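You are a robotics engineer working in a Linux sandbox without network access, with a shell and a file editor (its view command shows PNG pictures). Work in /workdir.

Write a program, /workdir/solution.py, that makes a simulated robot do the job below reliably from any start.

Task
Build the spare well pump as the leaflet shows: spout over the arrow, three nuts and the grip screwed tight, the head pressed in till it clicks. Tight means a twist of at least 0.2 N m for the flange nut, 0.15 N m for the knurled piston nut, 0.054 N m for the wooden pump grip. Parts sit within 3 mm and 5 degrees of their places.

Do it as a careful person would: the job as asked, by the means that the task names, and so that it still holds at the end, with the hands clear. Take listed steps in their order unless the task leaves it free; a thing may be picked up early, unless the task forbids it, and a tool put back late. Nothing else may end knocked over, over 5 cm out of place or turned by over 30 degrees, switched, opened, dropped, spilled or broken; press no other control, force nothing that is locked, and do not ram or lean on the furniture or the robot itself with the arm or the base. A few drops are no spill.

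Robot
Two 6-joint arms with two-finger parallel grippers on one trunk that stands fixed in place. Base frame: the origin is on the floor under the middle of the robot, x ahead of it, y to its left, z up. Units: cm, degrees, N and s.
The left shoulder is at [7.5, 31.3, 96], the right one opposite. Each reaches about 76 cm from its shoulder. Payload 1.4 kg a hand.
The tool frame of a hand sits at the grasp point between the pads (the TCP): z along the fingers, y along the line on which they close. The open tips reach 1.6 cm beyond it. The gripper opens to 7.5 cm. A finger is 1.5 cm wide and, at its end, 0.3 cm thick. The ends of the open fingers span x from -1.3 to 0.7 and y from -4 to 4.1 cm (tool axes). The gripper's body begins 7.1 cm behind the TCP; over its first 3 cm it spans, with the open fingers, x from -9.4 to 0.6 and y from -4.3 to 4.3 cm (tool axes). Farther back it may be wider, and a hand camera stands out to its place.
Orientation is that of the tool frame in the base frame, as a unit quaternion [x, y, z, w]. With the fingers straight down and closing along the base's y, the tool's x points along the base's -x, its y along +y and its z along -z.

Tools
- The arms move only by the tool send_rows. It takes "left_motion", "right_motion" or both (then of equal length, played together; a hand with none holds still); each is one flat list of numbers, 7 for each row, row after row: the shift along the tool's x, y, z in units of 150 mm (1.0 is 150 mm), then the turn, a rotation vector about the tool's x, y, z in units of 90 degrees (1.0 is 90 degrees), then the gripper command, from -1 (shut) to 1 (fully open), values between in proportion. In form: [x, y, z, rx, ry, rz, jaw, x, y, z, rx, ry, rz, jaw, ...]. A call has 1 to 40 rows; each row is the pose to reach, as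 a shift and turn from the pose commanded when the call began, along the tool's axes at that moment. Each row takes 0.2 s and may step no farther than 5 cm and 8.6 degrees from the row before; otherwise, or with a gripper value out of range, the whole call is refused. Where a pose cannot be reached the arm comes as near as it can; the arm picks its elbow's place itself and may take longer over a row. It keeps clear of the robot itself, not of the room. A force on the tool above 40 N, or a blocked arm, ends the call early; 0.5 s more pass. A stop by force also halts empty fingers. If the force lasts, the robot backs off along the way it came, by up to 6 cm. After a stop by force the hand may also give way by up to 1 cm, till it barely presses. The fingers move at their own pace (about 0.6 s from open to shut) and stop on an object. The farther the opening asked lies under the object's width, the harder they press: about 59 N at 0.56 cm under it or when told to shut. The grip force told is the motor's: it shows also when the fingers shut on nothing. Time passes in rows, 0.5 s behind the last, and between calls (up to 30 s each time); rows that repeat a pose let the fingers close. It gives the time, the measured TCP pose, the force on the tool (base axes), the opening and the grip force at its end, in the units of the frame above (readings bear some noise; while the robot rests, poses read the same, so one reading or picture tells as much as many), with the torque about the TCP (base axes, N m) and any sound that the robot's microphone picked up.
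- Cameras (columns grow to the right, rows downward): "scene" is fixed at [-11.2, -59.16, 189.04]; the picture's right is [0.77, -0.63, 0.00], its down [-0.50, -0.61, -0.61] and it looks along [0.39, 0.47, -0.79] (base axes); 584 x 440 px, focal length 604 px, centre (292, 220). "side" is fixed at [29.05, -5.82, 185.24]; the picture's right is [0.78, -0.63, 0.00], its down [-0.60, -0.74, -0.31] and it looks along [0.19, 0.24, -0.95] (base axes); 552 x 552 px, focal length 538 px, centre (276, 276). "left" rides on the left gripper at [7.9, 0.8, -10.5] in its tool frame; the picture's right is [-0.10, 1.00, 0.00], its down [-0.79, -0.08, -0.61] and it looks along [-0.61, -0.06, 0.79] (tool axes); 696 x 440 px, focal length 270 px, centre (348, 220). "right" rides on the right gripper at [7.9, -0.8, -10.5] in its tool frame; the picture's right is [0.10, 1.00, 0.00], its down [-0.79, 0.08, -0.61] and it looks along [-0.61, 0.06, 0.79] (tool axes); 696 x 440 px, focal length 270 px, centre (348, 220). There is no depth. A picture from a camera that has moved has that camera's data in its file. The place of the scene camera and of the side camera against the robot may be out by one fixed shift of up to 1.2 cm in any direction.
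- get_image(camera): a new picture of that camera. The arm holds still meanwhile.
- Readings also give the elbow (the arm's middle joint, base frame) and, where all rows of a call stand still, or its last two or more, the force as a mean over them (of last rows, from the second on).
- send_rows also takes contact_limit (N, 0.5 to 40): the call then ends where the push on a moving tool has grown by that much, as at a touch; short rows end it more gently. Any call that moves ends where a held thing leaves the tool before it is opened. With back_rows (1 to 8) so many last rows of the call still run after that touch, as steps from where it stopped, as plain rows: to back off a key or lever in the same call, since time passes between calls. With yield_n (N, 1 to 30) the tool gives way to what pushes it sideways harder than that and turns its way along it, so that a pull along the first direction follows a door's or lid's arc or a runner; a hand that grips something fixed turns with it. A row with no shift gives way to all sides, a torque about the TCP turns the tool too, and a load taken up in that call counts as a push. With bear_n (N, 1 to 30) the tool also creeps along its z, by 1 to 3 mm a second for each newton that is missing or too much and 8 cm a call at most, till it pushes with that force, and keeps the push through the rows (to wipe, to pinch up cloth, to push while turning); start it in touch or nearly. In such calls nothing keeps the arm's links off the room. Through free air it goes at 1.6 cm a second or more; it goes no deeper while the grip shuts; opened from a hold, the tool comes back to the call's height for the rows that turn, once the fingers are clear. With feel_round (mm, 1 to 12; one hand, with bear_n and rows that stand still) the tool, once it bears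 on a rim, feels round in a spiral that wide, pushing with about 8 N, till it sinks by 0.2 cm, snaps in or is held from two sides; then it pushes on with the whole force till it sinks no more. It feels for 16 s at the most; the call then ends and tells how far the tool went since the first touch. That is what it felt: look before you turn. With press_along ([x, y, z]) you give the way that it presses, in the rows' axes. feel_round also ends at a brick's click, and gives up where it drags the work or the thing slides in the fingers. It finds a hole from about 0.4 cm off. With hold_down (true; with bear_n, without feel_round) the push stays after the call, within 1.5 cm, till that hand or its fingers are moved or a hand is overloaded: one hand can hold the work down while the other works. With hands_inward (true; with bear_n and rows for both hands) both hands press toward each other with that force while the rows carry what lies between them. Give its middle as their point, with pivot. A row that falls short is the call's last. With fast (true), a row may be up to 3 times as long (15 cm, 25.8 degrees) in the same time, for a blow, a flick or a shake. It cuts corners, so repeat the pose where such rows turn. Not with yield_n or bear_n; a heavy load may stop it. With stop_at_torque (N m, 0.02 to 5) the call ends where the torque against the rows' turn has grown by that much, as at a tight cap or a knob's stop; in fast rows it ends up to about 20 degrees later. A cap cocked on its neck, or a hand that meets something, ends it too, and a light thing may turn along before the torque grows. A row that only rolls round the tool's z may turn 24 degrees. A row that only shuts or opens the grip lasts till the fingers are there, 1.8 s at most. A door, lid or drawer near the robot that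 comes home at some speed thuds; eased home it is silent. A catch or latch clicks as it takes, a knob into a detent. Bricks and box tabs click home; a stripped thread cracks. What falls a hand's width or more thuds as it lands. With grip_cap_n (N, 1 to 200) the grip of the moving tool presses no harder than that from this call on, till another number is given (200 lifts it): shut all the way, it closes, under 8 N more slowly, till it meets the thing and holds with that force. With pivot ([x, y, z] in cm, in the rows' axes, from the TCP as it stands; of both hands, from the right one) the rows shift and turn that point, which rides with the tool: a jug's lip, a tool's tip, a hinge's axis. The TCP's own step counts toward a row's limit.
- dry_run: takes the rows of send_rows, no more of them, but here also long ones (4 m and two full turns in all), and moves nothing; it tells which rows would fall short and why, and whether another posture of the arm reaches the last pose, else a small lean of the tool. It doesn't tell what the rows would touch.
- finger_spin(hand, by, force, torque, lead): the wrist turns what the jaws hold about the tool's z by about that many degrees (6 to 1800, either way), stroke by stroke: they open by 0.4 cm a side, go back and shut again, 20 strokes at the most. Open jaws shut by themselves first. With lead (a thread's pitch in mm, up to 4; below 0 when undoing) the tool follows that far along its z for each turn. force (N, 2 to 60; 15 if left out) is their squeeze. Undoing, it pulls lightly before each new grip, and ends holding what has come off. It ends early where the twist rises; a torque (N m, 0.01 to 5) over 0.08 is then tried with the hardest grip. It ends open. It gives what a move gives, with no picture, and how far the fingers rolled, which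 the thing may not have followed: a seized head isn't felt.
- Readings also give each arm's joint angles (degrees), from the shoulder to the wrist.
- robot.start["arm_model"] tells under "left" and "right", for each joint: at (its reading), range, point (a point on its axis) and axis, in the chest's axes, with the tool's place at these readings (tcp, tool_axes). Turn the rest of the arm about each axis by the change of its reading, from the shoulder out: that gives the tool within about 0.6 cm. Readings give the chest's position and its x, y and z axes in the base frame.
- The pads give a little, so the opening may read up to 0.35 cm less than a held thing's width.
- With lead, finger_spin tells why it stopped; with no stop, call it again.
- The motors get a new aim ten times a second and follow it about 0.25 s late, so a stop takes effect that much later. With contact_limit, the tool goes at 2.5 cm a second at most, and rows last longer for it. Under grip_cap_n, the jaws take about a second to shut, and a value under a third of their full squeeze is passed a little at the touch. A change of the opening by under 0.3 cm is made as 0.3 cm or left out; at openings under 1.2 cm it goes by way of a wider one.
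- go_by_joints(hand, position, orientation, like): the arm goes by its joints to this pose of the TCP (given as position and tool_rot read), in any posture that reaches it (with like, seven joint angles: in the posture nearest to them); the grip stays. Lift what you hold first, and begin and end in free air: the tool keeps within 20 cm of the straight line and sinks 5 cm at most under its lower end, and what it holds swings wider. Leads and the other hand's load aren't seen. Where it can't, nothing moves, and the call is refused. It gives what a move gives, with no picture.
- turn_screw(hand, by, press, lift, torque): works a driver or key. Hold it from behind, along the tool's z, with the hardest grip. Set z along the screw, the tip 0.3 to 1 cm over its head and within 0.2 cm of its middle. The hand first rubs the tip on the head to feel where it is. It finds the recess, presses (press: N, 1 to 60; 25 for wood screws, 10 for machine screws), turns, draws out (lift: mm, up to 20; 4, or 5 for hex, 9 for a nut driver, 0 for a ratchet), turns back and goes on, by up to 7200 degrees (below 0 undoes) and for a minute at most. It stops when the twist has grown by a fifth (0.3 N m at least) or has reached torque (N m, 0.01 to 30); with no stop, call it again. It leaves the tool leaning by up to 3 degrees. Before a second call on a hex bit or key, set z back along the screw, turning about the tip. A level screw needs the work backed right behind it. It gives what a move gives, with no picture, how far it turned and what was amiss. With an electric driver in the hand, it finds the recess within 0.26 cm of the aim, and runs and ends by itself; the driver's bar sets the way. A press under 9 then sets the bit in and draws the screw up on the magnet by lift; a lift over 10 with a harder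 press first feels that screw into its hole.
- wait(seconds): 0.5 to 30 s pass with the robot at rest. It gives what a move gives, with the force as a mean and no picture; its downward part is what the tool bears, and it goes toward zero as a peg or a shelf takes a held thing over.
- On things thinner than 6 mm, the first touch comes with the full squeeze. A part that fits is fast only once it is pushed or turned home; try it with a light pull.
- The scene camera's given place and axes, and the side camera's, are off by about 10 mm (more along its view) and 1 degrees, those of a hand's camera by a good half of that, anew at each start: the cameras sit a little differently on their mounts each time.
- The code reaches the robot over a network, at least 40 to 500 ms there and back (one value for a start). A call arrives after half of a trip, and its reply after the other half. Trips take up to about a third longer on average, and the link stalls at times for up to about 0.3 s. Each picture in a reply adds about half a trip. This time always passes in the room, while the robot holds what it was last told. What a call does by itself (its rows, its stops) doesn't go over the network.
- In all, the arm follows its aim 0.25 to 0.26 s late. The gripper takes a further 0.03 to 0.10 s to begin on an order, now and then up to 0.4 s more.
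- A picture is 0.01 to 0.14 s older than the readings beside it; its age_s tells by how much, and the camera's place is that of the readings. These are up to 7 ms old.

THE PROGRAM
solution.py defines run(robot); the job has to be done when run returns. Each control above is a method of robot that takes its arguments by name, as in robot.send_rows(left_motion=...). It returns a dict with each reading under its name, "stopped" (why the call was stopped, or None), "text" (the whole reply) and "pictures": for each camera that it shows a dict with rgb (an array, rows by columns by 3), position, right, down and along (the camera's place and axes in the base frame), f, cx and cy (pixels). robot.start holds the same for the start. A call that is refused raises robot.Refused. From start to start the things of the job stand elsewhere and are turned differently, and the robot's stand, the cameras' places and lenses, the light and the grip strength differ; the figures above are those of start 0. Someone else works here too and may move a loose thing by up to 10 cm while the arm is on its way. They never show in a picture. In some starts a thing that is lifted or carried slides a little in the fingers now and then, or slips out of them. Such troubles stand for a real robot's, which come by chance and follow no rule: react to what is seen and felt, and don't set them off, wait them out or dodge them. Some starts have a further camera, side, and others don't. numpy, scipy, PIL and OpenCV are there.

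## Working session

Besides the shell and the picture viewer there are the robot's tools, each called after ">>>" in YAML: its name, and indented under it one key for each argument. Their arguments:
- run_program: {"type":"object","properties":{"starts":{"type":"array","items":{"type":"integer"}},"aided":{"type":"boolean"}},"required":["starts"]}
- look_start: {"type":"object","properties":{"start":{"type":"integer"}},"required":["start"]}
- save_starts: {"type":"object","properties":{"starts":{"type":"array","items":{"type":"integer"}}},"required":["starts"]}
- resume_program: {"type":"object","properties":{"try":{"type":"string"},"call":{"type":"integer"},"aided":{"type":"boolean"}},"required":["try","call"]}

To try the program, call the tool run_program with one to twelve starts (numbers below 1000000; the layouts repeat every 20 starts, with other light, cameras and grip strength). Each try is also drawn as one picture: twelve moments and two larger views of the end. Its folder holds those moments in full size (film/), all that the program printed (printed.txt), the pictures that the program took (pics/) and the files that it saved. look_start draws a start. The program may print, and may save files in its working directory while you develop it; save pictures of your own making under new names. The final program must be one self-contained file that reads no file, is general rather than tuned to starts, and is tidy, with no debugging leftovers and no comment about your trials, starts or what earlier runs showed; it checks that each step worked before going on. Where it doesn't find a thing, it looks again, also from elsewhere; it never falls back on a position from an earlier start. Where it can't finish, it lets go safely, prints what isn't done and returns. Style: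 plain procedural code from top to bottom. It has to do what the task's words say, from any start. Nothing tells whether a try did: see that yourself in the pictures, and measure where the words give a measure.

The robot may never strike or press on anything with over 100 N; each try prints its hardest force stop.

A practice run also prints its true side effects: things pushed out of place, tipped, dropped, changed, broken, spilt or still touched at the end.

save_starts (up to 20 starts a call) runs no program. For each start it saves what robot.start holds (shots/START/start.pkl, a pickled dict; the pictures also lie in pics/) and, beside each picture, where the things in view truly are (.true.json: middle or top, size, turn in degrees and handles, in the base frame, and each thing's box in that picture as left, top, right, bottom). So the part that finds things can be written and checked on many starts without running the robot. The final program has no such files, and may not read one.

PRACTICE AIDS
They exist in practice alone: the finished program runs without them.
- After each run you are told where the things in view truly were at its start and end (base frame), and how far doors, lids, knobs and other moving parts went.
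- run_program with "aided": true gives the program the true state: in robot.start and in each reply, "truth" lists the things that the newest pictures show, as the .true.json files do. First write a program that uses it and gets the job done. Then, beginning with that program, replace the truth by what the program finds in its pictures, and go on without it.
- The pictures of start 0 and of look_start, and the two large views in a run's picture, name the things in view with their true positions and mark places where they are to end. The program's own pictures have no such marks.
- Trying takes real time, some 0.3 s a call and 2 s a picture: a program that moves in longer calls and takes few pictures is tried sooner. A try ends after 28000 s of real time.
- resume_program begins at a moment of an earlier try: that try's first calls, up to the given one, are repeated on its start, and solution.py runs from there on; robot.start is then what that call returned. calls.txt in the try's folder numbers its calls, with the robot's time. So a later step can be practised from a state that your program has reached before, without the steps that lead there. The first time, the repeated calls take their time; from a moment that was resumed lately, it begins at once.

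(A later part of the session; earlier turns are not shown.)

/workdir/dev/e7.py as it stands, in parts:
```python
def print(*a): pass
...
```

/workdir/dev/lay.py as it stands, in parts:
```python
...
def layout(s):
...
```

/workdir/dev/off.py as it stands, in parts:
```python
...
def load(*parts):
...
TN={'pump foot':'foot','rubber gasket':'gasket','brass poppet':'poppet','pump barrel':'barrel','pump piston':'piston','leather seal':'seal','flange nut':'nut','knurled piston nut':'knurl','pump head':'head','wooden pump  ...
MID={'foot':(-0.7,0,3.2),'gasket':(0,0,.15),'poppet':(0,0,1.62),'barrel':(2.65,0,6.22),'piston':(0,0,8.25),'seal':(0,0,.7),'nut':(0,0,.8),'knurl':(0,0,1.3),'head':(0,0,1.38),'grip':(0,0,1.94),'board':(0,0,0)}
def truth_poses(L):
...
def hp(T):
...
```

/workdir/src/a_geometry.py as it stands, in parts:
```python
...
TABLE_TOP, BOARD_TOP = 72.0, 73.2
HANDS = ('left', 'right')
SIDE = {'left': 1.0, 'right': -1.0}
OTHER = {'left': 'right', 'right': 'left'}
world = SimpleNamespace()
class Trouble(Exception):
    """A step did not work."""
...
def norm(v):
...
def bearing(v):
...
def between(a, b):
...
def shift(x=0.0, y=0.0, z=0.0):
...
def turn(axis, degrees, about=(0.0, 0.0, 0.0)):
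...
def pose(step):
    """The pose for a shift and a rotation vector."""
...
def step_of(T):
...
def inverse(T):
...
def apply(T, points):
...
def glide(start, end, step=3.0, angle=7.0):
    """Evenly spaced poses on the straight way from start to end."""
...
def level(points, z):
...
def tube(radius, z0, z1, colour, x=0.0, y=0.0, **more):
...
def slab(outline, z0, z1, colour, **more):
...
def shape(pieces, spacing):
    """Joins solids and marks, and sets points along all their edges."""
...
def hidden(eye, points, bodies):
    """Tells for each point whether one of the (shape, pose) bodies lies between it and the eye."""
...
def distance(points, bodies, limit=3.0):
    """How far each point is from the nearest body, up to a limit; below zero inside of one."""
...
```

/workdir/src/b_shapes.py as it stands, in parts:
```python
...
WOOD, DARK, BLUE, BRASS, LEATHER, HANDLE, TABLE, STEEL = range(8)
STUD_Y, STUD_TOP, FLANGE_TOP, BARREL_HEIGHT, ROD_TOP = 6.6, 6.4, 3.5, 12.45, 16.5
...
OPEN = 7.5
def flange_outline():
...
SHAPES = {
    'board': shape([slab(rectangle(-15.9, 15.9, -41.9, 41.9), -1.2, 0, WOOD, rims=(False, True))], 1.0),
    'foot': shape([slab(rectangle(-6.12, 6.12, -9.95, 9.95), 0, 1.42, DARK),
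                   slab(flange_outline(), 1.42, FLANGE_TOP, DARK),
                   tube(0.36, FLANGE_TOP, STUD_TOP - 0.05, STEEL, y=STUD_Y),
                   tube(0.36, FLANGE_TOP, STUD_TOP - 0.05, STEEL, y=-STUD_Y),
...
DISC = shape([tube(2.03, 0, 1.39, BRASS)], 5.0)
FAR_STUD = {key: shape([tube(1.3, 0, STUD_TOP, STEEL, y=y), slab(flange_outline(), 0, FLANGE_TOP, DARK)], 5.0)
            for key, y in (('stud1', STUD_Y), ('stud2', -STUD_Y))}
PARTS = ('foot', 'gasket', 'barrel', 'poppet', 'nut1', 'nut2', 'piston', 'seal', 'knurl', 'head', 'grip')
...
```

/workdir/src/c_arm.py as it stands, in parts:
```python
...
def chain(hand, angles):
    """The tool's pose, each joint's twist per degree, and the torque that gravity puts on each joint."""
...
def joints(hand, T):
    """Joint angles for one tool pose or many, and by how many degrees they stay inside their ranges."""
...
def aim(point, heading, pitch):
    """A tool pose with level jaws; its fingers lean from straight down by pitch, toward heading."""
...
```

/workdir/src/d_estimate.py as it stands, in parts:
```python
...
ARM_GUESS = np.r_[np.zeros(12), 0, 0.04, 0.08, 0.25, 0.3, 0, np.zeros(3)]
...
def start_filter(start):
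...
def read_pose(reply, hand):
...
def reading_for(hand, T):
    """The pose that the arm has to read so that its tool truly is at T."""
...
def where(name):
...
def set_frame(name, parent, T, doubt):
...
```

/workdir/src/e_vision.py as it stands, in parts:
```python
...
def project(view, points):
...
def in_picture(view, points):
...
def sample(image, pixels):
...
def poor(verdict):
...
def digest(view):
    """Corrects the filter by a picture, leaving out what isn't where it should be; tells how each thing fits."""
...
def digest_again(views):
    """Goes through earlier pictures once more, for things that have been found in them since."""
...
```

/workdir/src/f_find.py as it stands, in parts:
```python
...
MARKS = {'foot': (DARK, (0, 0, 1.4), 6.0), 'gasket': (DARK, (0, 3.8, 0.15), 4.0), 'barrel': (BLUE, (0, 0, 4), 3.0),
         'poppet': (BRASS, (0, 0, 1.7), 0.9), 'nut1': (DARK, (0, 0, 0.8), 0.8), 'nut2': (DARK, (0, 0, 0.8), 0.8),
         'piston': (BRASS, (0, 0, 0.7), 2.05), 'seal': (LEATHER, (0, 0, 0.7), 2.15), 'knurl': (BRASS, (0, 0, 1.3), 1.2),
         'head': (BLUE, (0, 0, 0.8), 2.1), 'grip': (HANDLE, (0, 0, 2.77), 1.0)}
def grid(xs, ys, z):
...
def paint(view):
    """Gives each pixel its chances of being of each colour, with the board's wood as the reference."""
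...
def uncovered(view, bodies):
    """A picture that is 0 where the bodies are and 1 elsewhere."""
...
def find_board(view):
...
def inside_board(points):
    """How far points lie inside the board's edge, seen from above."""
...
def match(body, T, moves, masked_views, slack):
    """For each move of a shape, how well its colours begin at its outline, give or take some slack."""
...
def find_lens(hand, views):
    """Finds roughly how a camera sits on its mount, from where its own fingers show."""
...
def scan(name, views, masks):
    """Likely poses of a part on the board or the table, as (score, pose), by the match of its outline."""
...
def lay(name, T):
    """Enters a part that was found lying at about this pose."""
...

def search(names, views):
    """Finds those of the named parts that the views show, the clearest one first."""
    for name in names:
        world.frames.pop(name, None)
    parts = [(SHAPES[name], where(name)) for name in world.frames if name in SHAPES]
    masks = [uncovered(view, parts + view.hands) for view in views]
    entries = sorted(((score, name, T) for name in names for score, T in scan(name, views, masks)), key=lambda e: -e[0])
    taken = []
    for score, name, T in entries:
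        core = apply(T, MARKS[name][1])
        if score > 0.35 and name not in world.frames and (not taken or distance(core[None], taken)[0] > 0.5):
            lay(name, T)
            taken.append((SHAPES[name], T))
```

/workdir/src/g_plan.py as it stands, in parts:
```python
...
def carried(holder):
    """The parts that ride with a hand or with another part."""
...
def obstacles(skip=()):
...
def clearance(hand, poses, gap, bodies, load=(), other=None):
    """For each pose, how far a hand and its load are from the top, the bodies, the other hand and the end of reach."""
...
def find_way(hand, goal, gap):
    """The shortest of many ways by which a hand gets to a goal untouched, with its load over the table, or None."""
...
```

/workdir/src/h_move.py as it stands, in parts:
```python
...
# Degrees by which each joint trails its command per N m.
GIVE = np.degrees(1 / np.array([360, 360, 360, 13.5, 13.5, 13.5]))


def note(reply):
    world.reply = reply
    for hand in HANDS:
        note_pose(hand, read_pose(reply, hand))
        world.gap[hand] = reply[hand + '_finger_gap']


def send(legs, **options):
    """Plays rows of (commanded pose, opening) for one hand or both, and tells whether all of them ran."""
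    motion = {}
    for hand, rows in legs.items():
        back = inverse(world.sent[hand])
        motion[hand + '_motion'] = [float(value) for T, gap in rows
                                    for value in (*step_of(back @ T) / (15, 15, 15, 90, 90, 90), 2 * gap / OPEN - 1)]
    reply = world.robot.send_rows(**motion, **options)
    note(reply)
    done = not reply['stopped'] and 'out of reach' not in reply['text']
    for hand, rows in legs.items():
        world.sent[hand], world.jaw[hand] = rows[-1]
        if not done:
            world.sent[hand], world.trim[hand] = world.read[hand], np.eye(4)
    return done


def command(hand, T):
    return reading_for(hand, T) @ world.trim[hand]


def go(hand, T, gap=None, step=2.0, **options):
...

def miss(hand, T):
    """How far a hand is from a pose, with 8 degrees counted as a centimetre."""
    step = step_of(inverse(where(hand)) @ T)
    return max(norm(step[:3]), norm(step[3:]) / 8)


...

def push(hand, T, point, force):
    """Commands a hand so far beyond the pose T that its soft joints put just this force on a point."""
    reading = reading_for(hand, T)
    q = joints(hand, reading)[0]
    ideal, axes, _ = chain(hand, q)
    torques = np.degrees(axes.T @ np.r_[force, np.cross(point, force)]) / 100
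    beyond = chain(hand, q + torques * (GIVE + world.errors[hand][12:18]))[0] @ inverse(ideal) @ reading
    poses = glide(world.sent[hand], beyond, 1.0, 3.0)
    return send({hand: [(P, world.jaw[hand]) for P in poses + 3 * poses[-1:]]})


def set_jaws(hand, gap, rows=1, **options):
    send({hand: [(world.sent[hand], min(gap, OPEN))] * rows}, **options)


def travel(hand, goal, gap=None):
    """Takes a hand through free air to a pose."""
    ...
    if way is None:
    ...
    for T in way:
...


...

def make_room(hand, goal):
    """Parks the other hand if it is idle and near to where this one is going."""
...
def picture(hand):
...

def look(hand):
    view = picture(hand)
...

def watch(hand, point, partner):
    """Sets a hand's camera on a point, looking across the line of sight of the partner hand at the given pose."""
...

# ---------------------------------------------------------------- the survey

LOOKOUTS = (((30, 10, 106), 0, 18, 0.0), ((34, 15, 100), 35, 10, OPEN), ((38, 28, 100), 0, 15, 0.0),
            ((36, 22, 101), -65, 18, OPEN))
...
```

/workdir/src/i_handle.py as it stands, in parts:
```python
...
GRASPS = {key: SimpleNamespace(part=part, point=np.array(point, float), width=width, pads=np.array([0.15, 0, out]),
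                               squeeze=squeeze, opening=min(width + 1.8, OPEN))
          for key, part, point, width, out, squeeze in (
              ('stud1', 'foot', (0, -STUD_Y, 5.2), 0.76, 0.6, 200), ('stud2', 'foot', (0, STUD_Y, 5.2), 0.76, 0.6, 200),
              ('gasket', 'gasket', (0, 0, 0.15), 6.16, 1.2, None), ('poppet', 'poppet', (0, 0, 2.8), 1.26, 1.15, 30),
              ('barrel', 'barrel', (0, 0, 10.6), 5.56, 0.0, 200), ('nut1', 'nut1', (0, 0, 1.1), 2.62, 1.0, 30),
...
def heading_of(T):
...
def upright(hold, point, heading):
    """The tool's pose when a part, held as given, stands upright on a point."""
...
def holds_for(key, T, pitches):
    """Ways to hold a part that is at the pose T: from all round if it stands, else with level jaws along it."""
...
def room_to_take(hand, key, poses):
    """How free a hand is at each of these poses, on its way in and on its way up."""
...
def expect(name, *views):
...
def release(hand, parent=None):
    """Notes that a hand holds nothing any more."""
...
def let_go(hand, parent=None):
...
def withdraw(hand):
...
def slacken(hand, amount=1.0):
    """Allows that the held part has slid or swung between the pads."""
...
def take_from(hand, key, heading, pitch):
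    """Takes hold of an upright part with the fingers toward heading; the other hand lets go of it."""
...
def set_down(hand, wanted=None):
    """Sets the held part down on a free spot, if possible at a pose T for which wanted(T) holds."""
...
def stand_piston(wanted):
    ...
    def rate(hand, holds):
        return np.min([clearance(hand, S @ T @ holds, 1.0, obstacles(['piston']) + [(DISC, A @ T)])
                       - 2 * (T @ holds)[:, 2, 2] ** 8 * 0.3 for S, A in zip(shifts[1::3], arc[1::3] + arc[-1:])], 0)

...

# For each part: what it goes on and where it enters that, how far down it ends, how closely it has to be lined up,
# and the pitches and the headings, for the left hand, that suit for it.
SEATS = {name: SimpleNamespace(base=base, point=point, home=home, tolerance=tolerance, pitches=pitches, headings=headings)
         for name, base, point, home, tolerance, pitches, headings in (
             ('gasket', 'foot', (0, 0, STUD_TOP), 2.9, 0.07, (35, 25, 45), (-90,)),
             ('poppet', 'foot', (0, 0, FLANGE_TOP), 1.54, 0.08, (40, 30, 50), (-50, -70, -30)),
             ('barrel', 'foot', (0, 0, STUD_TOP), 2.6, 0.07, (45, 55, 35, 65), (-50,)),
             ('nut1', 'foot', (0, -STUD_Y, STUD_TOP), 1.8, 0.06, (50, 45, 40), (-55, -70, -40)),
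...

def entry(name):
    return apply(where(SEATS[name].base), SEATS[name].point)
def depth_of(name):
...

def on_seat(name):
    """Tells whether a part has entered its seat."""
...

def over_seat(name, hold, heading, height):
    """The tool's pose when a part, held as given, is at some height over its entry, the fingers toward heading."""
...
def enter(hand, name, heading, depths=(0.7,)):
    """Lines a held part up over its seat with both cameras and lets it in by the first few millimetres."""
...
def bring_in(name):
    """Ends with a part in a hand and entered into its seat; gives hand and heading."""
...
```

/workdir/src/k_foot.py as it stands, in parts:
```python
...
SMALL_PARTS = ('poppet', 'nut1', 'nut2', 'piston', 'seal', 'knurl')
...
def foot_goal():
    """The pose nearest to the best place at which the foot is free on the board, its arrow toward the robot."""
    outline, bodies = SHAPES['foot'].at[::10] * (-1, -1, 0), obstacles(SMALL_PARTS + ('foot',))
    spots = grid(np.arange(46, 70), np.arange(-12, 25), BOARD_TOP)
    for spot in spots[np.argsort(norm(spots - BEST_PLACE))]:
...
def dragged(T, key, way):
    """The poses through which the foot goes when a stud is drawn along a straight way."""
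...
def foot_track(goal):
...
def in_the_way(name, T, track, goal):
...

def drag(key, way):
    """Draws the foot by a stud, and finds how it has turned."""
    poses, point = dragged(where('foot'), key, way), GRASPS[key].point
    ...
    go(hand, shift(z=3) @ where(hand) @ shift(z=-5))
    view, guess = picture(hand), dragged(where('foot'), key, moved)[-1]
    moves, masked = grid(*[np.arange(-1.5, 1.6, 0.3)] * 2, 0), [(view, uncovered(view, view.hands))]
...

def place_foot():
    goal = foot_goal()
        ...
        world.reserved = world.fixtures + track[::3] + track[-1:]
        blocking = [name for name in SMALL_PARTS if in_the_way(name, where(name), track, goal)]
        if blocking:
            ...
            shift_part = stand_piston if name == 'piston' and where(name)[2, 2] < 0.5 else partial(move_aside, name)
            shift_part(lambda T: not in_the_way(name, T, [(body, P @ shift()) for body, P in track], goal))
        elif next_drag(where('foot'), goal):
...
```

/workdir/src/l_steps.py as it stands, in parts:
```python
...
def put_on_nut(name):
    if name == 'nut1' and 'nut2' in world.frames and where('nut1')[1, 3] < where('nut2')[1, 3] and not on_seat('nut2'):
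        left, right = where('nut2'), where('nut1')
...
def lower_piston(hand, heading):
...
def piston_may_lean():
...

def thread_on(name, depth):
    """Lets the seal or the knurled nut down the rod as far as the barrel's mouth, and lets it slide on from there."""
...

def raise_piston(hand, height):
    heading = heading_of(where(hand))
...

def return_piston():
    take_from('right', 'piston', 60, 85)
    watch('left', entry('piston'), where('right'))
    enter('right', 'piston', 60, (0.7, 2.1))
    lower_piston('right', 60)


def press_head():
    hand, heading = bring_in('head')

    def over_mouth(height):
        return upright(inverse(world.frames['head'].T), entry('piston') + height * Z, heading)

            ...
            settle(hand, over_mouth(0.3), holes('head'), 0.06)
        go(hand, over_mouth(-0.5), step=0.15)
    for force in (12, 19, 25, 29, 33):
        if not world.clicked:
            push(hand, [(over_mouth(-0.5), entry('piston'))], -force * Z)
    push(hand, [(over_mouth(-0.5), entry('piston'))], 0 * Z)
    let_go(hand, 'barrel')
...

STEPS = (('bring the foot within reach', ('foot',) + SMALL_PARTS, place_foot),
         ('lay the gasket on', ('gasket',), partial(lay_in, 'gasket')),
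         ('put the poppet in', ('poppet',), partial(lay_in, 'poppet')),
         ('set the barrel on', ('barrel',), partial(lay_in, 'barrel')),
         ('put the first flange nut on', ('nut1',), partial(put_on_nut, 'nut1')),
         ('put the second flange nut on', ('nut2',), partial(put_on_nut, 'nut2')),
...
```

```bash
cd /workdir; python - <<'E'
import re
s=open('src/h_move.py').read()
s=s.replace('''GIVE = np.degrees(1 / np.array([360, 360, 360, 13.5, 13.5, 13.5]))
''','''GIVE = np.degrees(1 / np.array([360, 360, 360, 13.5, 13.5, 13.5]))
# A thing counts as lost once it has been missed in this many pictures in a row.
MISSES = 3
''')
s=s.replace('''            world.sent[hand], world.trim[hand] = world.read[hand], np.eye(4)
    return done
''','''            world.sent[hand], world.trim[hand] = world.read[hand], np.eye(4)
    for hand, grasp in list(world.grasp.items()):
        if grasp.part == 'gasket' and 'left the tool' in (reply['stopped'] or '') or world.gap[hand] < grasp.least:
            release(hand)
            world.misses[grasp.part] = MISSES
            raise Trouble(f'the {grasp.part} has slipped out of the {hand} hand')
    return done
''')
a=s.index('def push('); b=s.index('def set_jaws')
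s=s[:a]+'''def push(hand, stations, force):
    """Commands a hand so far beyond each (pose, point) that its soft joints put just this force on the point."""
    poses = [world.sent[hand]]
    for T, point in stations:
        reading = reading_for(hand, T)
        q = joints(hand, reading)[0]
        ideal, axes, _ = chain(hand, q)
        torques = np.degrees(axes.T @ np.r_[force, np.cross(point, force)]) / 100
        beyond = chain(hand, q + torques * (GIVE + world.errors[hand][12:18]))[0] @ inverse(ideal) @ reading
        poses += glide(poses[-1], beyond, 1.0, 3.0)
    return play(hand, poses[1:] + 3 * poses[-1:], world.jaw[hand])


'''+s[b:]
a=s.index('def go('); b=s.index('def miss(')
s=s[:a]+'''def play(hand, poses, gap):
    return all(send({hand: [(T, gap) for T in poses[i:i + 40]]}) for i in range(0, len(poses), 40))


def go(hand, T, gap=None, step=2.0):
    """Moves a hand straight to a pose."""
    return play(hand, glide(world.sent[hand], command(hand, T), step, 8.2), world.jaw[hand] if gap is None else gap)


'''+s[b:]
a=s.index('def travel('); b=s.index('def make_room(')
s=s[:a]+'''def travel(hand, goal, gap=None, first=True):
    """Takes a hand through free air to a pose; if need be, the other hand gets out of the way."""
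    for attempt in range(3):
        way = find_way(hand, goal, world.gap[hand] if gap is None else max(gap, world.gap[hand]))
        if not carried(hand):
            world.trim[hand] = np.eye(4)
        if way is not None and all(go(hand, T, gap, 4.0) for T in way):
            return
        if attempt == 0 and first and not carried(OTHER[hand]):
            park(OTHER[hand], False)
        elif way is None:
            break
    raise Trouble(f'the {hand} hand finds no free way')


def park(hand, first=True):
    T = aim((27, 38 * SIDE[hand], 101), -10 * SIDE[hand], 20)
    if miss(hand, T) > 3:
        travel(hand, T, None, first)


'''+s[b:]
a=s.index('def look(hand)'); b=s.index('def watch(')
s=s[:a]+'''def count_misses(report):
    for name, verdict in report.items():
        if name in PARTS and verdict.size > 40:
            world.misses[name] = world.misses[name] + 1 if poor(verdict) else 0


def look(hand):
    view = picture(hand)
    view.report = digest(view)
    count_misses(view.report)
    return view


def look_both(hand):
    return look(OTHER[hand]), look(hand)


'''+s[b:]
s=s[:s.index('\n\n# ---------------------------------------------------------------- the survey')]
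open('src/h_move.py','w').write(s)

s=open('src/i_handle.py').read()
s=s.replace('''squeeze=squeeze, opening=min(width + 1.8, OPEN))''','''squeeze=squeeze, opening=min(width + 1.8, OPEN), least=width - (0.6 if squeeze else 2))''')
s=s.replace('''                       - 2 * (T @ holds)[:, 2, 2] ** 8 * 0.3 for S, A in zip(shifts[1::3], arc[1::3] + arc[-1:])], 0)''','''                       for S, A in zip(shifts[1::3], arc[1::3] + arc[-1:])], 0)''')
open('src/i_handle.py','w').write(s)

s=open('src/k_foot.py').read()
s=s.replace("[(body, P @ shift()) for body, P in track]","track")
a=s.index("    view, guess = picture(hand)"); b=s.index("def place_foot")
s=s[:a]+'''    find_foot(hand, dragged(where('foot'), key, moved)[-1], stud + moved)
    return True


'''+s[b:]
s=s.replace('''def drag(key, way):''','''def find_foot(hand, guess, stud):
    """Finds how the foot has turned about the stud by which it was drawn."""
    view, moves = picture(hand), grid(*[np.arange(-1.5, 1.6, 0.3)] * 2, 0)
    turned = [turn(Z, angle, stud) @ guess for angle in range(-24, 25, 3)]
    masked = [(view, uncovered(view, view.hands))]
    scores = np.array([match(SHAPES['foot'], T, moves, masked, 0.15) for T in turned])
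    i, j = np.unravel_index(scores.argmax(), scores.shape)
    lay('foot', shift(*moves[j]) @ turned[i])
    view.report = digest(view)
    expect('foot', view)


def drag(key, way):''').replace('"""Draws the foot by a stud, and finds how it has turned."""','"""Draws the foot by a stud; tells whether a hand could reach it."""')
open('src/k_foot.py','w').write(s)

s=open('src/f_find.py').read()
a=s.index('def search(')
s=s[:a]+'''def search(names, views):
    """Finds those of the named parts that the views show, the clearest one first."""
    riders = {name: carried(name) for name in names}
    frames = {name: world.frames.pop(name) for name in PARTS
              if name in world.frames and any(name in [holder] + riders[holder] for holder in names)}
    parts = [(SHAPES[name], where(name)) for name in world.frames if name in SHAPES]
    masks = [uncovered(view, parts + view.hands) for view in views]
    entries = sorted(((score, name, T) for name in names for score, T in scan(name, views, masks)), key=lambda e: -e[0])
    taken = []
    for score, name, T in entries:
        core = apply(T, MARKS[name][1])
        if score > 0.35 and name not in world.frames and (not taken or distance(core[None], taken)[0] > 0.5):
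            lay(name, T)
            world.frames.update({rider: frames[rider] for rider in riders[name] if rider not in names})
            world.misses[name] = 0
            taken.append((SHAPES[name], T))
'''
open('src/f_find.py','w').write(s)
E
cat > src/m_run.py <<'E'


# ---------------------------------------------------------------- the survey

# Two sets of places to look from, for the left hand: point, heading, pitch and opening.
LOOKOUTS = ((((30, 10, 106), 0, 18, 0.0), ((34, 15, 100), 35, 10, OPEN), ((38, 28, 100), 0, 15, 0.0),
             ((36, 22, 101), -65, 18, OPEN)),
            (((36, 44, 99), -25, 20, OPEN), ((44, 30, 98), -35, 25, 0.0), ((30, 20, 98), -10, 0, OPEN),
             ((38, 8, 102), -15, 25, 0.0)))
LARGE_PARTS = ('foot', 'barrel', 'gasket', 'head', 'grip')


def face_arrow(views):
    """Turns the foot's model round if its white arrow shows on the other side."""
    scores = []
    for T in (where('foot'), where('foot') @ turn(Z, 180)):
        arrow, plate = (apply(T, level([(3.8, -y), (3.8, y), (4.3, -y / 2), (4.3, y / 2)], 1.45)) for y in (0.4, 4))
        score = 0
        for view in views:
            seen = in_picture(view, arrow) & ~hidden(view.T[:3, 3], arrow, view.hands + [(SHAPES['foot'], T)])
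            light, dark = (view.tone[sample(view.tone, project(view, points)[0])].min(1) for points in (arrow, plate))
            score += (light[seen] - np.median(dark) - 0.12).sum()
        scores.append(score)
    if scores[1] > scores[0]:
        lay('foot', where('foot') @ turn(Z, 180))


def park_both():
    for hand in sorted(HANDS, key=lambda hand: -where(hand)[1, 3] * SIDE[hand]):
        park(hand)


def look_round():
    views = []
    park_both()
    for hand, s in SIDE.items():
        for (x, y, z), heading, pitch, gap in LOOKOUTS[world.surveys % 2]:
            T = aim((x, y * s, z), heading * s, pitch)
            if find_way(hand, T, OPEN):
                travel(hand, T, gap)
                views.append(picture(hand))
        park(hand)
    world.surveys += 1
    return views


def missed_in(name, reports):
    verdicts = [report[name] for report in reports if name in report]
    return sum(v.size for v in verdicts if poor(v)) > sum(v.size for v in verdicts if not poor(v))


def survey(views):
    """Finds the board and every part that isn't where it was last seen."""
    if 'board' not in world.frames:
        if not any(find_board(view) for view in views):
            raise Trouble('the board is not to be seen')
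        for hand in HANDS:
            find_lens(hand, [view for view in views if view.hand == hand])
    reports = digest_again(views)
    lost = [name for name in PARTS if name not in world.frames or missed_in(name, reports)
            or world.misses[name] >= MISSES and world.frames[name].parent is None]
    world.covered -= set(lost)
    for view in views:
        paint(view)
    for group in (LARGE_PARTS, SMALL_PARTS):
        search([name for name in group if name in lost], views)
        if 'foot' in group and 'foot' in lost and 'foot' in world.frames:
            face_arrow(views)
        digest_again(views)
    world.misses.clear()
    if world.surveys == 1:
        world.reserved = world.fixtures = [(SHAPES[name], where(name)) for name in ('gasket', 'grip') if name in world.frames]


# ---------------------------------------------------------------- the job

def free_hands():
    """Opens empty hands, and leaves what the others hold on its seat or on the board."""
    for hand in HANDS:
        if hand not in world.grasp and where(hand)[2, 3] < 97 and world.jaw[hand] < OPEN:
            set_jaws(hand, max(world.gap[hand] + 1.4, world.jaw[hand]), 2, grip_cap_n=200)
            withdraw(hand)
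    for hand, grasp in list(world.grasp.items()):
        if grasp.part == 'piston' and (carried('piston') or on_seat('piston')):
            return_piston()
        elif on_seat(grasp.part):
            let_go(hand, SEATS[grasp.part].base)
        else:
            set_down(hand)


def begin(robot):
    world.robot, world.reply = robot, robot.start
    start_filter(robot.start)
    world.sent, world.jaw = dict(world.read), dict.fromkeys(HANDS, OPEN)
    world.trim = {hand: np.eye(4) for hand in HANDS}
    world.grasp, world.misses, world.failures, world.done = {}, Counter(), Counter(), []
    world.reserved = world.fixtures = []
    world.surveys, world.clicked = 0, False


def work():
    """Goes through the steps; after a trouble it frees the hands, looks round and takes the step up again."""
    unsure = True
    while len(world.done) < len(STEPS):
        label, parts, step = next(entry for entry in STEPS if entry[0] not in world.done)
        try:
            if unsure or any(world.misses[name] >= MISSES for name in parts):
                free_hands()
                survey(look_round())
            for name in ('foot',) + parts:
                if name not in world.frames:
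                    raise Trouble(f'the {name} is not to be seen')
            step()
            world.done.append(label)
            unsure = False
        except (Trouble, world.robot.Refused) as trouble:
            print(f'While trying to {label}: {trouble}.')
            world.failures[label] += 1
            unsure = True
            if world.failures[label] > 5:
                return


def run(robot):
    begin(robot)
    work()
    for closing in (free_hands, park_both):
        try:
            closing()
        except (Trouble, robot.Refused) as trouble:
            print(f'While clearing the hands: {trouble}.')
    left = [label for label, _, _ in STEPS if label not in world.done]
    print('Not done: ' + '; '.join(left) + '.' if left else 'The pump is built.')
E
python - <<'E'
s=open('/workdir/src/l_steps.py').read()
s=s.replace('''            push(hand, [(over_mouth(-0.5), entry('piston'))], -force * Z)
''','''            push(hand, [(over_mouth(-0.5), entry('piston'))], -force * Z)
''')
s=s.replace('''def return_piston():
    take_from('right', 'piston', 60, 85)
    watch('left', entry('piston'), where('right'))
    enter('right', 'piston', 60, (0.7, 2.1))
    lower_piston('right', 60)
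''','''def return_piston():
    """Lets the piston that a hand holds back down the barrel."""
    hand = world.frames['piston'].parent
    if world.grasp[hand] is GRASPS['disc']:
        hand = OTHER[hand]
        take_from(hand, 'piston', -60 * SIDE[hand], 85)
    heading = heading_of(where(hand))
    watch(OTHER[hand], entry('piston'), where(hand))
    if not on_seat('piston'):
        enter(hand, 'piston', heading, (0.7, 2.1))
    lower_piston(hand, heading)
''')
s=s.replace('''        go(hand, over_mouth(-0.5), step=0.15)
    for force''','''        world.clicked = False
        go(hand, over_mouth(-0.5), step=0.15)
    for force''')
open('/workdir/src/l_steps.py','w').write(s)
s=open('/workdir/src/h_move.py').read()
s=s.replace('''    world.reply = reply
    for hand in HANDS:
        note_pose''','''    world.reply = reply
    world.clicked |= 'snap' in reply['text'] or 'click' in reply['text']
    for hand in HANDS:
        note_pose''')
open('/workdir/src/h_move.py','w').write(s)
E
cat src/[a-z]*.py > /tmp/s.py; python -m pyflakes /tmp/s.py 2>&1 | head; wc -l /tmp/s.py
```

```text
python3.13: No module named pyflakes
2019 /tmp/s.py
```

```bash
cd /workdir; python - <<'E'
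s=open('src/f_find.py').read()
a=s.index('def search(')
s=s[:a]+'''def search(names, views):
    """Finds those of the named parts that the views show, the clearest one first, and tells which they are."""
    away = names + [rider for name in names for rider in carried(name)]
    parts = [(SHAPES[name], where(name)) for name in world.frames if name in SHAPES and name not in away]
    masks = [uncovered(view, parts + view.hands) for view in views]
    entries = sorted(((score, name, T) for name in names for score, T in scan(name, views, masks)), key=lambda e: -e[0])
    found = {}
    for score, name, T in entries:
        if score > 0.35 and name not in found and distance(apply(T, [MARKS[name][1]]), found.values())[0] > 0.5:
            lay(name, T)
            found[name] = SHAPES[name], T
    return list(found)
'''
open('src/f_find.py','w').write(s)

s=open('src/i_handle.py').read()
a=s.index("# For each part: what it goes on"); b=s.index("def entry(")
s=s[:a]+'''# For each part: what it goes on and where it enters that, how far down it sinks by itself and how far in the end,
# how closely it has to be lined up, and the pitches and the headings, for the left hand, that suit for it.
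SEATS = {name: SimpleNamespace(base=base, point=point, rest=rest, home=home, tolerance=tolerance, pitches=pitches,
                               headings=headings)
         for name, base, point, rest, home, tolerance, pitches, headings in (
             ('gasket', 'foot', (0, 0, STUD_TOP), 2.9, 2.9, 0.07, (35, 25, 45), (-90,)),
             ('poppet', 'foot', (0, 0, FLANGE_TOP), 1.54, 1.54, 0.08, (40, 30, 50), (-50, -70, -30)),
             ('barrel', 'foot', (0, 0, STUD_TOP), 2.6, 2.6, 0.07, (45, 55, 35, 65), (-50,)),
             ('nut1', 'foot', (0, -STUD_Y, STUD_TOP), 0.97, 1.8, 0.06, (50, 45, 40), (-55, -70, -40)),
             ('nut2', 'foot', (0, STUD_Y, STUD_TOP), 0.97, 1.8, 0.06, (50, 45, 40), (-55, -70, -40)),
             ('piston', 'barrel', (0, 0, BARREL_HEIGHT), 10.2, 10.2, 0.08, (70, 60, 80), (-45, -30, -60)),
             ('seal', 'piston', (0, 0, ROD_TOP), 15.05, 15.05, 0.07, (45, 35, 55), (-45, -30, -60)),
             ('knurl', 'piston', (0, 0, ROD_TOP), 14.1, 14.81, 0.06, (50, 40, 55), (-45, -30, -60)),
             ('head', 'piston', (0, 0, ROD_TOP), 6.4, 6.85, 0.06, (45, 35, 55), (-40, -30, -55)),
             ('grip', 'piston', (0, 0, ROD_TOP), 1.03, 1.42, 0.06, (45, 40, 50, 35), (-45, -55, -35)))}


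'''+s[b:]
a=s.index("def on_seat("); b=s.index("def over_seat(")
s=s[:a]+'''def on_seat(name, margin=0.0):
    """Tells whether a part has entered its seat, or is within a margin of that."""
    return (name in SEATS and SEATS[name].base in world.frames and name in world.frames
            and norm((where(name)[:3, 3] - entry(name))[:2]) < 0.6 + margin
            and 0.2 - margin < depth_of(name) < SEATS[name].home + 0.6)


def seat(name, depth, doubt):
    """Enters a part as sitting at some depth on its seat."""
    base = SEATS[name].base
    yaw = bearing((inverse(where(base)) @ where(name))[:3, 0])
    set_frame(name, base, shift(*SEATS[name].point) @ shift(z=-depth) @ turn(Z, yaw), doubt)


'''+s[b:]
open('src/i_handle.py','w').write(s)

s=open('src/m_run.py').read()
a=s.index("    reports = digest_again(views)\n    lost"); b=s.index("    if world.surveys == 1")
s=s[:a]+'''    reports = digest_again(views)
    lost = [name for name in PARTS if name not in world.frames
            or (any if world.frames[name].parent is None else all)((missed_in(name, reports), world.misses[name] >= MISSES))]
    world.misses.clear()
    for view in views:
        paint(view)
    for group in (LARGE_PARTS, SMALL_PARTS):
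        sought = [name for name in group if name in lost]
        found = search(sought, views)
        if 'foot' in found:
            face_arrow(views)
        for name in sought:
            if name in found:
                world.covered.discard(name)
                world.done = [step for step in world.done if step.part != name or name == 'foot' and on_seat('barrel')]
            elif not on_seat(name, 1.5):
                world.misses[name] = MISSES
            elif world.frames[name].parent is None:
                seat(name, SEATS[name].rest, (0.1, 0.1, 0.2, 1, 1, 5))
        digest_again(views)
'''+s[b:]
a=s.index("def work()"); b=s.index("def run(")
s=s[:a]+'''def work():
    """Goes through the steps; after a trouble it frees the hands, looks round and takes the step up again."""
    unsure = True
    while len(world.done) < len(STEPS):
        step = next(step for step in STEPS if step not in world.done)
        needed = PARTS if step is STEPS[0] else ('foot', step.part)
        try:
            if unsure or any(world.misses[name] >= MISSES for name in needed):
                free_hands()
                survey(look_round())
                unsure = False
                for name in needed:
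                    if world.misses[name] >= MISSES:
                        raise Trouble(f'the {name} is not to be seen')
            else:
                step.action()
                world.done.append(step)
        except (Trouble, world.robot.Refused) as trouble:
            print(f'While trying to {step.label}: {trouble}.')
            world.failures[step.label] += 1
            unsure = True
            if world.failures[step.label] > 5:
                return


'''+s[b:]
s=s.replace("left = [label for label, _, _ in STEPS if label not in world.done]","left = [step.label for step in STEPS if step not in world.done]")
open('src/m_run.py','w').write(s)

s=open('src/l_steps.py').read()
a=s.index("STEPS = (")
s=s[:a]+'''STEPS = [SimpleNamespace(label=label, part=part, action=action) for label, part, action in (
    ('bring the foot within reach', 'foot', place_foot),
    ('lay the gasket on', 'gasket', partial(lay_in, 'gasket')),
    ('put the poppet in', 'poppet', partial(lay_in, 'poppet')),
    ('set the barrel on', 'barrel', partial(lay_in, 'barrel')),
    ('put the first flange nut on', 'nut1', partial(put_on_nut, 'nut1')),
    ('put the second flange nut on', 'nut2', partial(put_on_nut, 'nut2')),
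    ('tighten the flange nuts', 'barrel', tighten_nuts),
    ('put the piston in', 'piston', insert_piston),
    ('put the seal on', 'seal', partial(thread_on, 'seal')),
    ('put the knurled nut on', 'knurl', partial(thread_on, 'knurl')),
    ('tighten the knurled nut', 'knurl', tighten_knurl),
    ('press the head in', 'head', press_head),
    ('screw the grip on', 'grip', screw_on_grip))]
'''
a=s.index("def thread_on("); b=s.index("def raise_piston")
s=s[:a]+'''def thread_on(name):
    """Lets the seal or the knurled nut down the rod as far as the barrel's mouth, and lets it slide on from there."""
    if not on_seat(name) or depth_of(name) < 8:
        hand, heading = bring_in(name)
        go(hand, upright(inverse(world.frames[name].T), entry('piston') + 0.3 * Z, heading), step=0.4)
        slacken(hand)
        piston_may_lean()
        look_both(hand)
        if depth_of(name) < 5:
            raise Trouble(f'the {name} does not slide down the rod')
        go(hand, upright(inverse(world.frames[name].T), entry('piston') - 0.3 * Z, heading), step=0.2)
        let_go(hand, 'piston')
    seat(name, SEATS[name].rest, (0.05, 0.05, 0.1, 1, 1, 0.1))
    world.covered.add(name)
    piston_may_lean()
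    look_both('left')


'''+s[b:]
s=s.replace('''    if name == 'nut1' and 'nut2' in world.frames and where('nut1')[1, 3] < where('nut2')[1, 3] and not on_seat('nut2'):''','''    if where('nut1')[1, 3] < where('nut2')[1, 3] and not on_seat('nut1') and not on_seat('nut2'):''')
open('src/l_steps.py','w').write(s)

s=open('src/k_foot.py').read()
s=s.replace('''    outline, bodies = SHAPES['foot'].at[::10] * (-1, -1, 0), obstacles(SMALL_PARTS + ('foot',))
''','''    outline = SHAPES['foot'].at[::10] * (-1, -1, 0)
    bodies = obstacles(['foot', *SMALL_PARTS, *carried('foot')]) + world.fixtures
''')
s=s.replace('''[name for name in SMALL_PARTS if in_the_way(name, where(name), track, goal)]''','''[name for name in SMALL_PARTS if not on_seat(name) and in_the_way(name, where(name), track, goal)]''')
open('src/k_foot.py','w').write(s)
E
cat > dev/mock.py <<'E'
from off import *
from lay import layout
import traceback
class Refused(Exception): pass
class Fake:
    Refused=Refused
    def __init__(s,st):
        s.start=st; s.T={h:read_pose(st,h) for h in HANDS}; s.gap=dict.fromkeys(HANDS,7.5); s.t=0; s.calls=0; s.looks=0; s.low=9
    def send_rows(s,**k):
        s.calls+=1; r=dict(stopped=None,text='')
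        for h in HANDS:
            m=k.get(h+'_motion')
            if m:
                m=np.array(m).reshape(-1,7)
                if len(m)>40: raise Refused('too many rows')
                prev=np.eye(4); f=3 if k.get('fast') else 1
                for row in m:
                    P=pose(row[:6]*(15,15,15,90,90,90)); d=step_of(inverse(prev)@P); prev=P
                    if norm(d[:3])>5*f or norm(d[3:])>8.6*f or abs(row[6])>1: raise Refused(f'step {d}')
                    room=joints(h,s.T[h]@P)[1]
                    if room<-1: print('   out of reach',h,hp(s.T[h]@P),room); r['text']+='out of reach'; break
                    last=P
                s.T[h]=s.T[h]@last if room>=-1 else s.T[h]; g=(m[-1,6]+1)/2*7.5; n=len(m)
                w=world.grasp[h].width if h in world.grasp else getattr(s,'expect_w',{}).get(h,0)
                s.gap[h]=max(g,w-0.15) if not (h in world.grasp and world.grasp[h].part=='gasket') else g
        s.t+=0.2*n+0.7
        for h in HANDS:
            r[h+'_position']=s.T[h][:3,3]; r[h+'_tool_rot']=Rotation.from_matrix(s.T[h][:3,:3]).as_quat(); r[h+'_finger_gap']=s.gap[h]
            r[h+'_wrist_torque']=[0,0,0.3 if world.jaw[h]<0.05 else 0]
        return r
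ARM_GUESS[:]=0; GIVE[:]=0
good=SimpleNamespace(size=100,met=1,tint=1)
class All(dict):
    def __contains__(s,k): return True
    def __getitem__(s,k): return good
def look(hand):
    world.robot.looks+=1; world.robot.t+=0.6; return SimpleNamespace(report=All(),hand=hand)
picture=look
def find_foot(hand,guess,stud): lay('foot',guess); world.robot.looks+=1
def find_on_seat(name,views): seat(name,SEATS[name].rest,np.ones(6)*0.1)
_shut=shut_on
def shut_on(hand,grasp,squeeze):
    world.robot.expect_w={hand:grasp.width}; _shut(hand,grasp,squeeze); world.robot.expect_w={}
_three=three_strokes
def three_strokes(jobs):
    _three(jobs)
    for j in jobs.values():
        if j.key!='neck': seat(j.key,min(depth_of(j.key)+(j.first-j.last)*3*0.85/360*0.15,SEATS[j.key].home),np.ones(6)*0.1)
def twist_grip(hand,holder,_f=twist_grip): _f(hand,holder); return 1
def push(hand,st,force,_f=push):
    world.clicked|=norm(force)>24; return _f(hand,st,force)
def wrap_log(name,fmt):
    f=globals()[name]
    def g(*a,**k):
        if V: print('     ',name,fmt(*a))
        return f(*a,**k)
    globals()[name]=g
V='-v' in sys.argv
wrap_log('reach',lambda h,k,hold:f'{h} {k} {hp(where(GRASPS[k].part)@hold)}')
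wrap_log('drag',lambda k,w:f'{k} {w} foot {where("foot")[:2,3]} {bearing(where("foot")[:3,0]):.0f}')
wrap_log('begin_strokes',lambda h,j:f'{h} {j.key} {j.first} {j.last} p{between(j.hold[:3,2],-Z):.0f}')
wrap_log('set_down',lambda h,*a:f'{h} {world.grasp[h].part}')
wrap_log('park',lambda h,*a:h)
def setup(s):
    st=pickle.load(open(f'/workdir/shots/{s}/start.pkl','rb')); begin(Fake(st)); L=layout(s); TP=truth_poses(L)
    set_frame('board',None,TP['board'][0],np.zeros(6)); world.frames['board'].T[2,3]=BOARD_TOP
    for n in PARTS:
        T,tilt=TP[n]
        if tilt>50:
            t=[t for t in L if TN[t['name']]==n][0]; T=shift(*t['centre'])@turn(Z,t['yaw'])@turn(Y,tilt)@shift(*-np.array(MID[n]))
            if n=='piston' and inside_board(T[:3,3])>inside_board(apply(T,(0,0,16))) and '-f' in sys.argv: T=turn(Z,180,t['centre'])@T
        elif tilt>5:
            c=apply(T,MID[n]); loc=apply(inverse(TP['board'][0]),c); out=TP['board'][0][:3,:3]@(np.array([np.sign(loc[0]),0,0]) if 16-abs(loc[0])<42-abs(loc[1]) else np.array([0,np.sign(loc[1]),0]))
            T=turn(np.cross(Z,out),tilt,c)@T
        lay(n,T)
    world.reserved=world.fixtures=[(SHAPES[n],where(n)) for n in ('gasket','grip')]; world.surveys=1
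if __name__=='__main__':
  last=int(os.environ.get('N',99))
  for s in [int(a) for a in sys.argv[1:] if a.isdigit()] or range(20):
    setup(s); t0=time.time(); out=[]
    try:
        step=STEPS[0]; park_both()
        for step in STEPS[:last]:
            t=world.robot.t
            if V: print('  ',step.label)
            step.action(); out.append(round(world.robot.t-t))
        park_both(); print(s,'ok',out,f"foot {where('foot')[:2,3]} {bearing(where('foot')[:3,0]):.0f} t{world.robot.t:.0f} calls {world.robot.calls} looks {world.robot.looks} cpu {time.time()-t0:.0f}",flush=True)
    except (Trouble,Refused) as e:
        print(s,'FAIL',step.label,e,[f.name for f in traceback.extract_tb(e.__traceback__)[1:]],f"foot {where('foot')[:2,3]} {bearing(where('foot')[:3,0]):.0f}",flush=True)
E
cd dev; OMP_NUM_THREADS=1 timeout 550 python mock.py 1 -v
```

```text
   bring the foot within reachTraceback (most recent call last):
  File "/workdir/dev/mock.py", line 86, in <module>
    step.action(); out.append(round(world.robot.t-t))
    ~~~~~~~~~~~^^
  File "sol", line 1683, in place_foot
  File "sol", line 1286, in move_aside
  File "sol", line 1225, in pick
  File "sol", line 1167, in reach
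  File "sol", line 1062, in look
  File "sol", line 1050, in picture
AttributeError: 'Fake' object has no attribute 'get_image'
```

```bash
cd /workdir/dev; sed -i "1s/.*/exec(open('\/workdir\/dev\/off.py').read())/" mock.py; OMP_NUM_THREADS=1 timeout 550 python mock.py 1 -v
```

```text
      park right
      park left
   bring the foot within reach
      reach left knurl (41.25 -10.41 75.94 h-85.0 p50.0 r0.0)
      set_down left knurl
      reach left nut1 (43.48 13.06 75.06 h-80.0 p50.0 r0.0)
      set_down left nut1
      drag stud1 [-2.9 -1.   0. ] foot [52.9  2. ] -180
      drag stud1 [-1.45 -0.5   0.  ] foot [52.9  2. ] -180
      drag stud2 [-5.67 -1.96  0.  ] foot [52.9  2. ] -180
1 FAIL bring the foot within reach the foot is out of reach ['place_foot'] foot [52.9  2. ] -180
```

```bash
cd /workdir/dev; cat > t_m1.py <<'E'
__name__='x'; exec(open('/workdir/dev/mock.py').read())
setup(1); park_both()
for n in ('knurl','nut1'): world.frames.pop(n)
key='stud1'; T=where('foot'); holds=np.array(holds_for(key,T,(40,30,50,60)))
for hand in HANDS:
    f=room_to_take(hand,key,T@holds); c=clearance(hand,T@holds,2.56,obstacles(['foot'])+[(FAR_STUD[key],T)])
    print(hand,f.reshape(4,-1).max(1),c.reshape(4,-1).max(1))
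for s in range(20):
    setup(s); g=foot_goal(); print(s,where('foot')[:2,3],round(bearing(where('foot')[:3,0])),'board',where('board')[:2,3],round(bearing(where('board')[:3,0])),'goal',g[:2,3],[n for n in SMALL_PARTS if in_the_way(n,where(n),foot_track(g),g)])
E
python t_m1.py
```

```text
left [3.7  3.7  3.7  2.87] [0.66 0.62 0.71 0.75]
right [ 3.7  -0.67  3.7   2.87] [0.66 0.44 0.71 0.75]
0 [66.8 14.2] -180 board [60.8 14.2] 0 goal [51.  2.] ['nut1', 'nut2', 'piston', 'knurl']
1 [52.9  2. ] -180 board [47.  2.] 0 goal [50.  1.] ['nut1', 'knurl']
2 [62.9  19.25] 176 board [57. 12.] 0 goal [50.  1.] ['poppet', 'nut1', 'nut2', 'piston', 'seal']
3 [62.9  2. ] -180 board [57.  2.] 0 goal [50.  1.] ['poppet', 'nut1', 'nut2']
4 [61.03 -0.7 ] -163 board [57.  2.] 0 goal [50.  1.] ['nut1', 'nut2', 'piston', 'seal']
5 [57.9  7. ] -180 board [52.  7.] 0 goal [50.  1.] ['poppet', 'nut1', 'nut2', 'piston', 'knurl']
6 [57.09 14.51] -7 board [51.   7.8] -1 goal [50.  1.] ['nut1', 'nut2', 'piston']
7 [57.9 17. ] -180 board [52. 17.] 0 goal [50.  5.] ['poppet', 'nut1', 'nut2', 'piston']
8 [61.  18.5] -180 board [55.1 18.5] 0 goal [50.  6.] ['nut1', 'nut2', 'piston']
9 [51.5   2.31] 179 board [45.6  2.3] -1 goal [50.  1.] []
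10 [56.6 18. ] -180 board [50.7 18. ] 0 goal [54.  2.] ['nut1', 'piston', 'knurl']
11 [56.6 12.2] -180 board [50.9 12.4] 0 goal [50.  1.] ['nut1']
12 [54.6  -6.09] 179 board [47.  2.] 0 goal [50.  1.] ['nut1', 'nut2']
13 [56.64 13.1 ] -95 board [51.5  3.4] -1 goal [50.  1.] ['nut1', 'nut2', 'piston']
14 [51.86  9.4 ] 93 board [47. 12.] 0 goal [50.  1.] ['poppet', 'piston']
15 [67.9 17. ] -180 board [62. 17.] 0 goal [53.  5.] ['nut1', 'nut2', 'piston']
16 [59.9  14.61] 1 board [52. 12.] 0 goal [50.  1.] ['nut1', 'nut2', 'piston', 'seal', 'knurl']
17 [54.45 12.7 ] 86 board [52.  2.] 0 goal [50.  1.] ['nut1', 'nut2', 'knurl']
18 [57.9 -3. ] -180 board [52. -3.] 0 goal [50.  1.] ['nut1', 'nut2', 'piston']
19 [56.6 13.4] -180 board [50.7 13.3] 0 goal [50.  1.] ['nut1', 'seal']
```

```bash
cd /workdir; python - <<'E'
s=open('src/b_shapes.py').read()
s=s.replace('''FAR_STUD = {key: shape([tube(1.3, 0, STUD_TOP, STEEL, y=y), slab(flange_outline(), 0, FLANGE_TOP, DARK)], 5.0)
            for key, y in (('stud1', STUD_Y), ('stud2', -STUD_Y))}''','''FAR_STUD = {key: shape([tube(1.3, 0, STUD_TOP, STEEL, y=y)], 5.0) for key, y in (('stud1', STUD_Y), ('stud2', -STUD_Y))}''')
open('src/b_shapes.py','w').write(s)
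E
cd dev; cat > t_m2.py <<'E'
__name__='x'; exec(open('/workdir/dev/mock.py').read())
setup(1); park_both()
def room(hand,T): return joints(hand,T)[1]
def best(key,point,hs,ps,hand):
    return max(room(hand,aim(point,h*SIDE[hand],p)@shift(*-GRASPS[key].pads)) for h in hs for p in ps)
def span(key,point,ps,hand,need=8):
    hs=np.arange(130,-131,-5); b=0
    for p in ps:
        ok=joints(hand,np.array([aim(point,h,p)@shift(*-GRASPS[key].pads) for h in hs]))[1]>need
        c=0
        for o in ok: c=c+1 if o else 0; b=max(b,c)
    return (b-1)*5
for y in (0,4,8,12):
  for x in (46,49,52,55,58,61):
    F=np.array([x,y,73.2]); top=F+Z*(3.8+2.25+16.5)
    r=dict(gas=[best('gasket',F+Z*z,(-90,),(35,25,45),'left') for z in(4,8)],
      bar=[best('barrel',F+Z*19,(-50,-70,-90),(45,55,35,65),'left')],
      nut=[span('nut1',F+(0,6.6,6.5),(60,50,45),'left'),span('nut1',F+(0,-6.6,6.5),(60,50,45),'right')],
      pis=[best('piston',F+Z*(16.25+17),(-45,-30,-60),(70,60,80),h) for h in HANDS],
      knu=[best('knurl',top+Z*4,(-45,-30,-60),(50,40,55),h) for h in HANDS],
      rod=[best('piston',F+Z*(16.25+15+2.6),(-70,),(85,),'right'),best('piston',F+Z*(21),(-70,),(85,),'right')],
      run=[span('knurl',F+Z*19,(90,80),h) for h in HANDS],
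      disc=[best('disc',F+Z*19,(-65,),(90,),'left')],
      head=[best('head',top+Z*3,(-40,-30,-55),(45,35,55),'right')],
      grip=[best('grip',top+Z*5,(-45,-55,-35),(45,40,50,35),'right'),best('grip',top+Z*5,(-45,-55,-35),(60,),'right')],
      neck=[span('neck',top-3*Z,(92,85),'left')])
    print(x,y,' '.join(f'{k}:'+'/'.join(f'{a:.0f}' for a in v) for k,v in r.items()))
E
python t_m2.py
```

```text
46 0 gas:41/46 bar:62 nut:180/180 pis:59/59 knu:63/63 rod:41/33 run:140/140 disc:14 head:60 grip:56/57 neck:115
49 0 gas:36/39 bar:57 nut:175/175 pis:59/59 knu:60/60 rod:39/37 run:140/140 disc:18 head:63 grip:46/62 neck:120
52 0 gas:28/25 bar:58 nut:155/155 pis:61/61 knu:50/50 rod:38/38 run:135/135 disc:22 head:52 grip:35/56 neck:125
55 0 gas:13/11 bar:56 nut:140/140 pis:61/61 knu:39/39 rod:37/37 run:135/135 disc:26 head:41 grip:24/45 neck:125
58 0 gas:-1/-3 bar:50 nut:130/130 pis:58/58 knu:28/28 rod:36/36 run:130/130 disc:30 head:30 grip:13/34 neck:125
61 0 gas:-16/-18 bar:39 nut:115/115 pis:46/46 knu:16/16 rod:27/35 run:125/125 disc:35 head:18 grip:1/22 neck:125
46 4 gas:44/47 bar:58 nut:180/180 pis:62/62 knu:61/60 rod:47/34 run:140/140 disc:12 head:63 grip:45/63 neck:115
49 4 gas:39/43 bar:62 nut:180/165 pis:58/61 knu:61/50 rod:45/38 run:140/135 disc:16 head:53 grip:36/57 neck:120
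52 4 gas:32/30 bar:60 nut:165/145 pis:62/60 knu:59/40 rod:43/42 run:140/135 disc:20 head:42 grip:26/46 neck:120
55 4 gas:18/16 bar:57 nut:150/135 pis:59/59 knu:48/29 rod:41/41 run:135/130 disc:24 head:32 grip:15/36 neck:125
58 4 gas:3/1 bar:53 nut:140/125 pis:62/48 knu:36/18 rod:34/40 run:130/125 disc:29 head:21 grip:4/25 neck:125
61 4 gas:-11/-14 bar:46 nut:125/110 pis:54/37 knu:24/7 rod:22/36 run:125/125 disc:34 head:9 grip:-7/13 neck:125
46 8 gas:46/50 bar:58 nut:180/165 pis:58/60 knu:59/49 rod:51/36 run:140/135 disc:11 head:51 grip:34/55 neck:115
49 8 gas:40/45 bar:60 nut:180/145 pis:62/63 knu:62/39 rod:49/40 run:140/135 disc:15 head:42 grip:25/45 neck:115
52 8 gas:34/34 bar:56 nut:180/140 pis:58/59 knu:61/29 rod:47/44 run:140/130 disc:19 head:32 grip:15/35 neck:120
55 8 gas:22/19 bar:59 nut:155/125 pis:62/48 knu:55/18 rod:40/44 run:140/125 disc:23 head:21 grip:5/25 neck:120
58 8 gas:7/4 bar:56 nut:145/115 pis:58/38 knu:43/8 rod:27/39 run:135/125 disc:28 head:10 grip:-6/14 neck:125
61 8 gas:-8/-11 bar:50 nut:130/100 pis:60/27 knu:30/-3 rod:15/30 run:130/110 disc:30 head:-1 grip:-17/3 neck:125
46 12 gas:47/47 bar:58 nut:180/145 pis:56/63 knu:55/37 rod:56/39 run:140/130 disc:10 head:39 grip:22/43 neck:40
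49 12 gas:41/45 bar:56 nut:180/140 pis:62/57 knu:61/27 rod:54/42 run:140/130 disc:14 head:30 grip:13/34 neck:115
52 12 gas:35/35 bar:60 nut:180/125 pis:60/48 knu:62/18 rod:42/45 run:140/125 disc:18 head:20 grip:3/24 neck:115
55 12 gas:23/20 bar:58 nut:165/115 pis:59/37 knu:60/8 rod:31/40 run:140/120 disc:22 head:10 grip:-7/14 neck:120
58 12 gas:8/5 bar:53 nut:145/100 pis:59/27 knu:48/-3 rod:19/35 run:135/110 disc:25 head:-1 grip:-17/3 neck:120
61 12 gas:-7/-9 bar:51 nut:135/85 pis:62/16 knu:35/-14 rod:6/22 run:135/95 disc:25 head:-12 grip:-28/-7 neck:125
```

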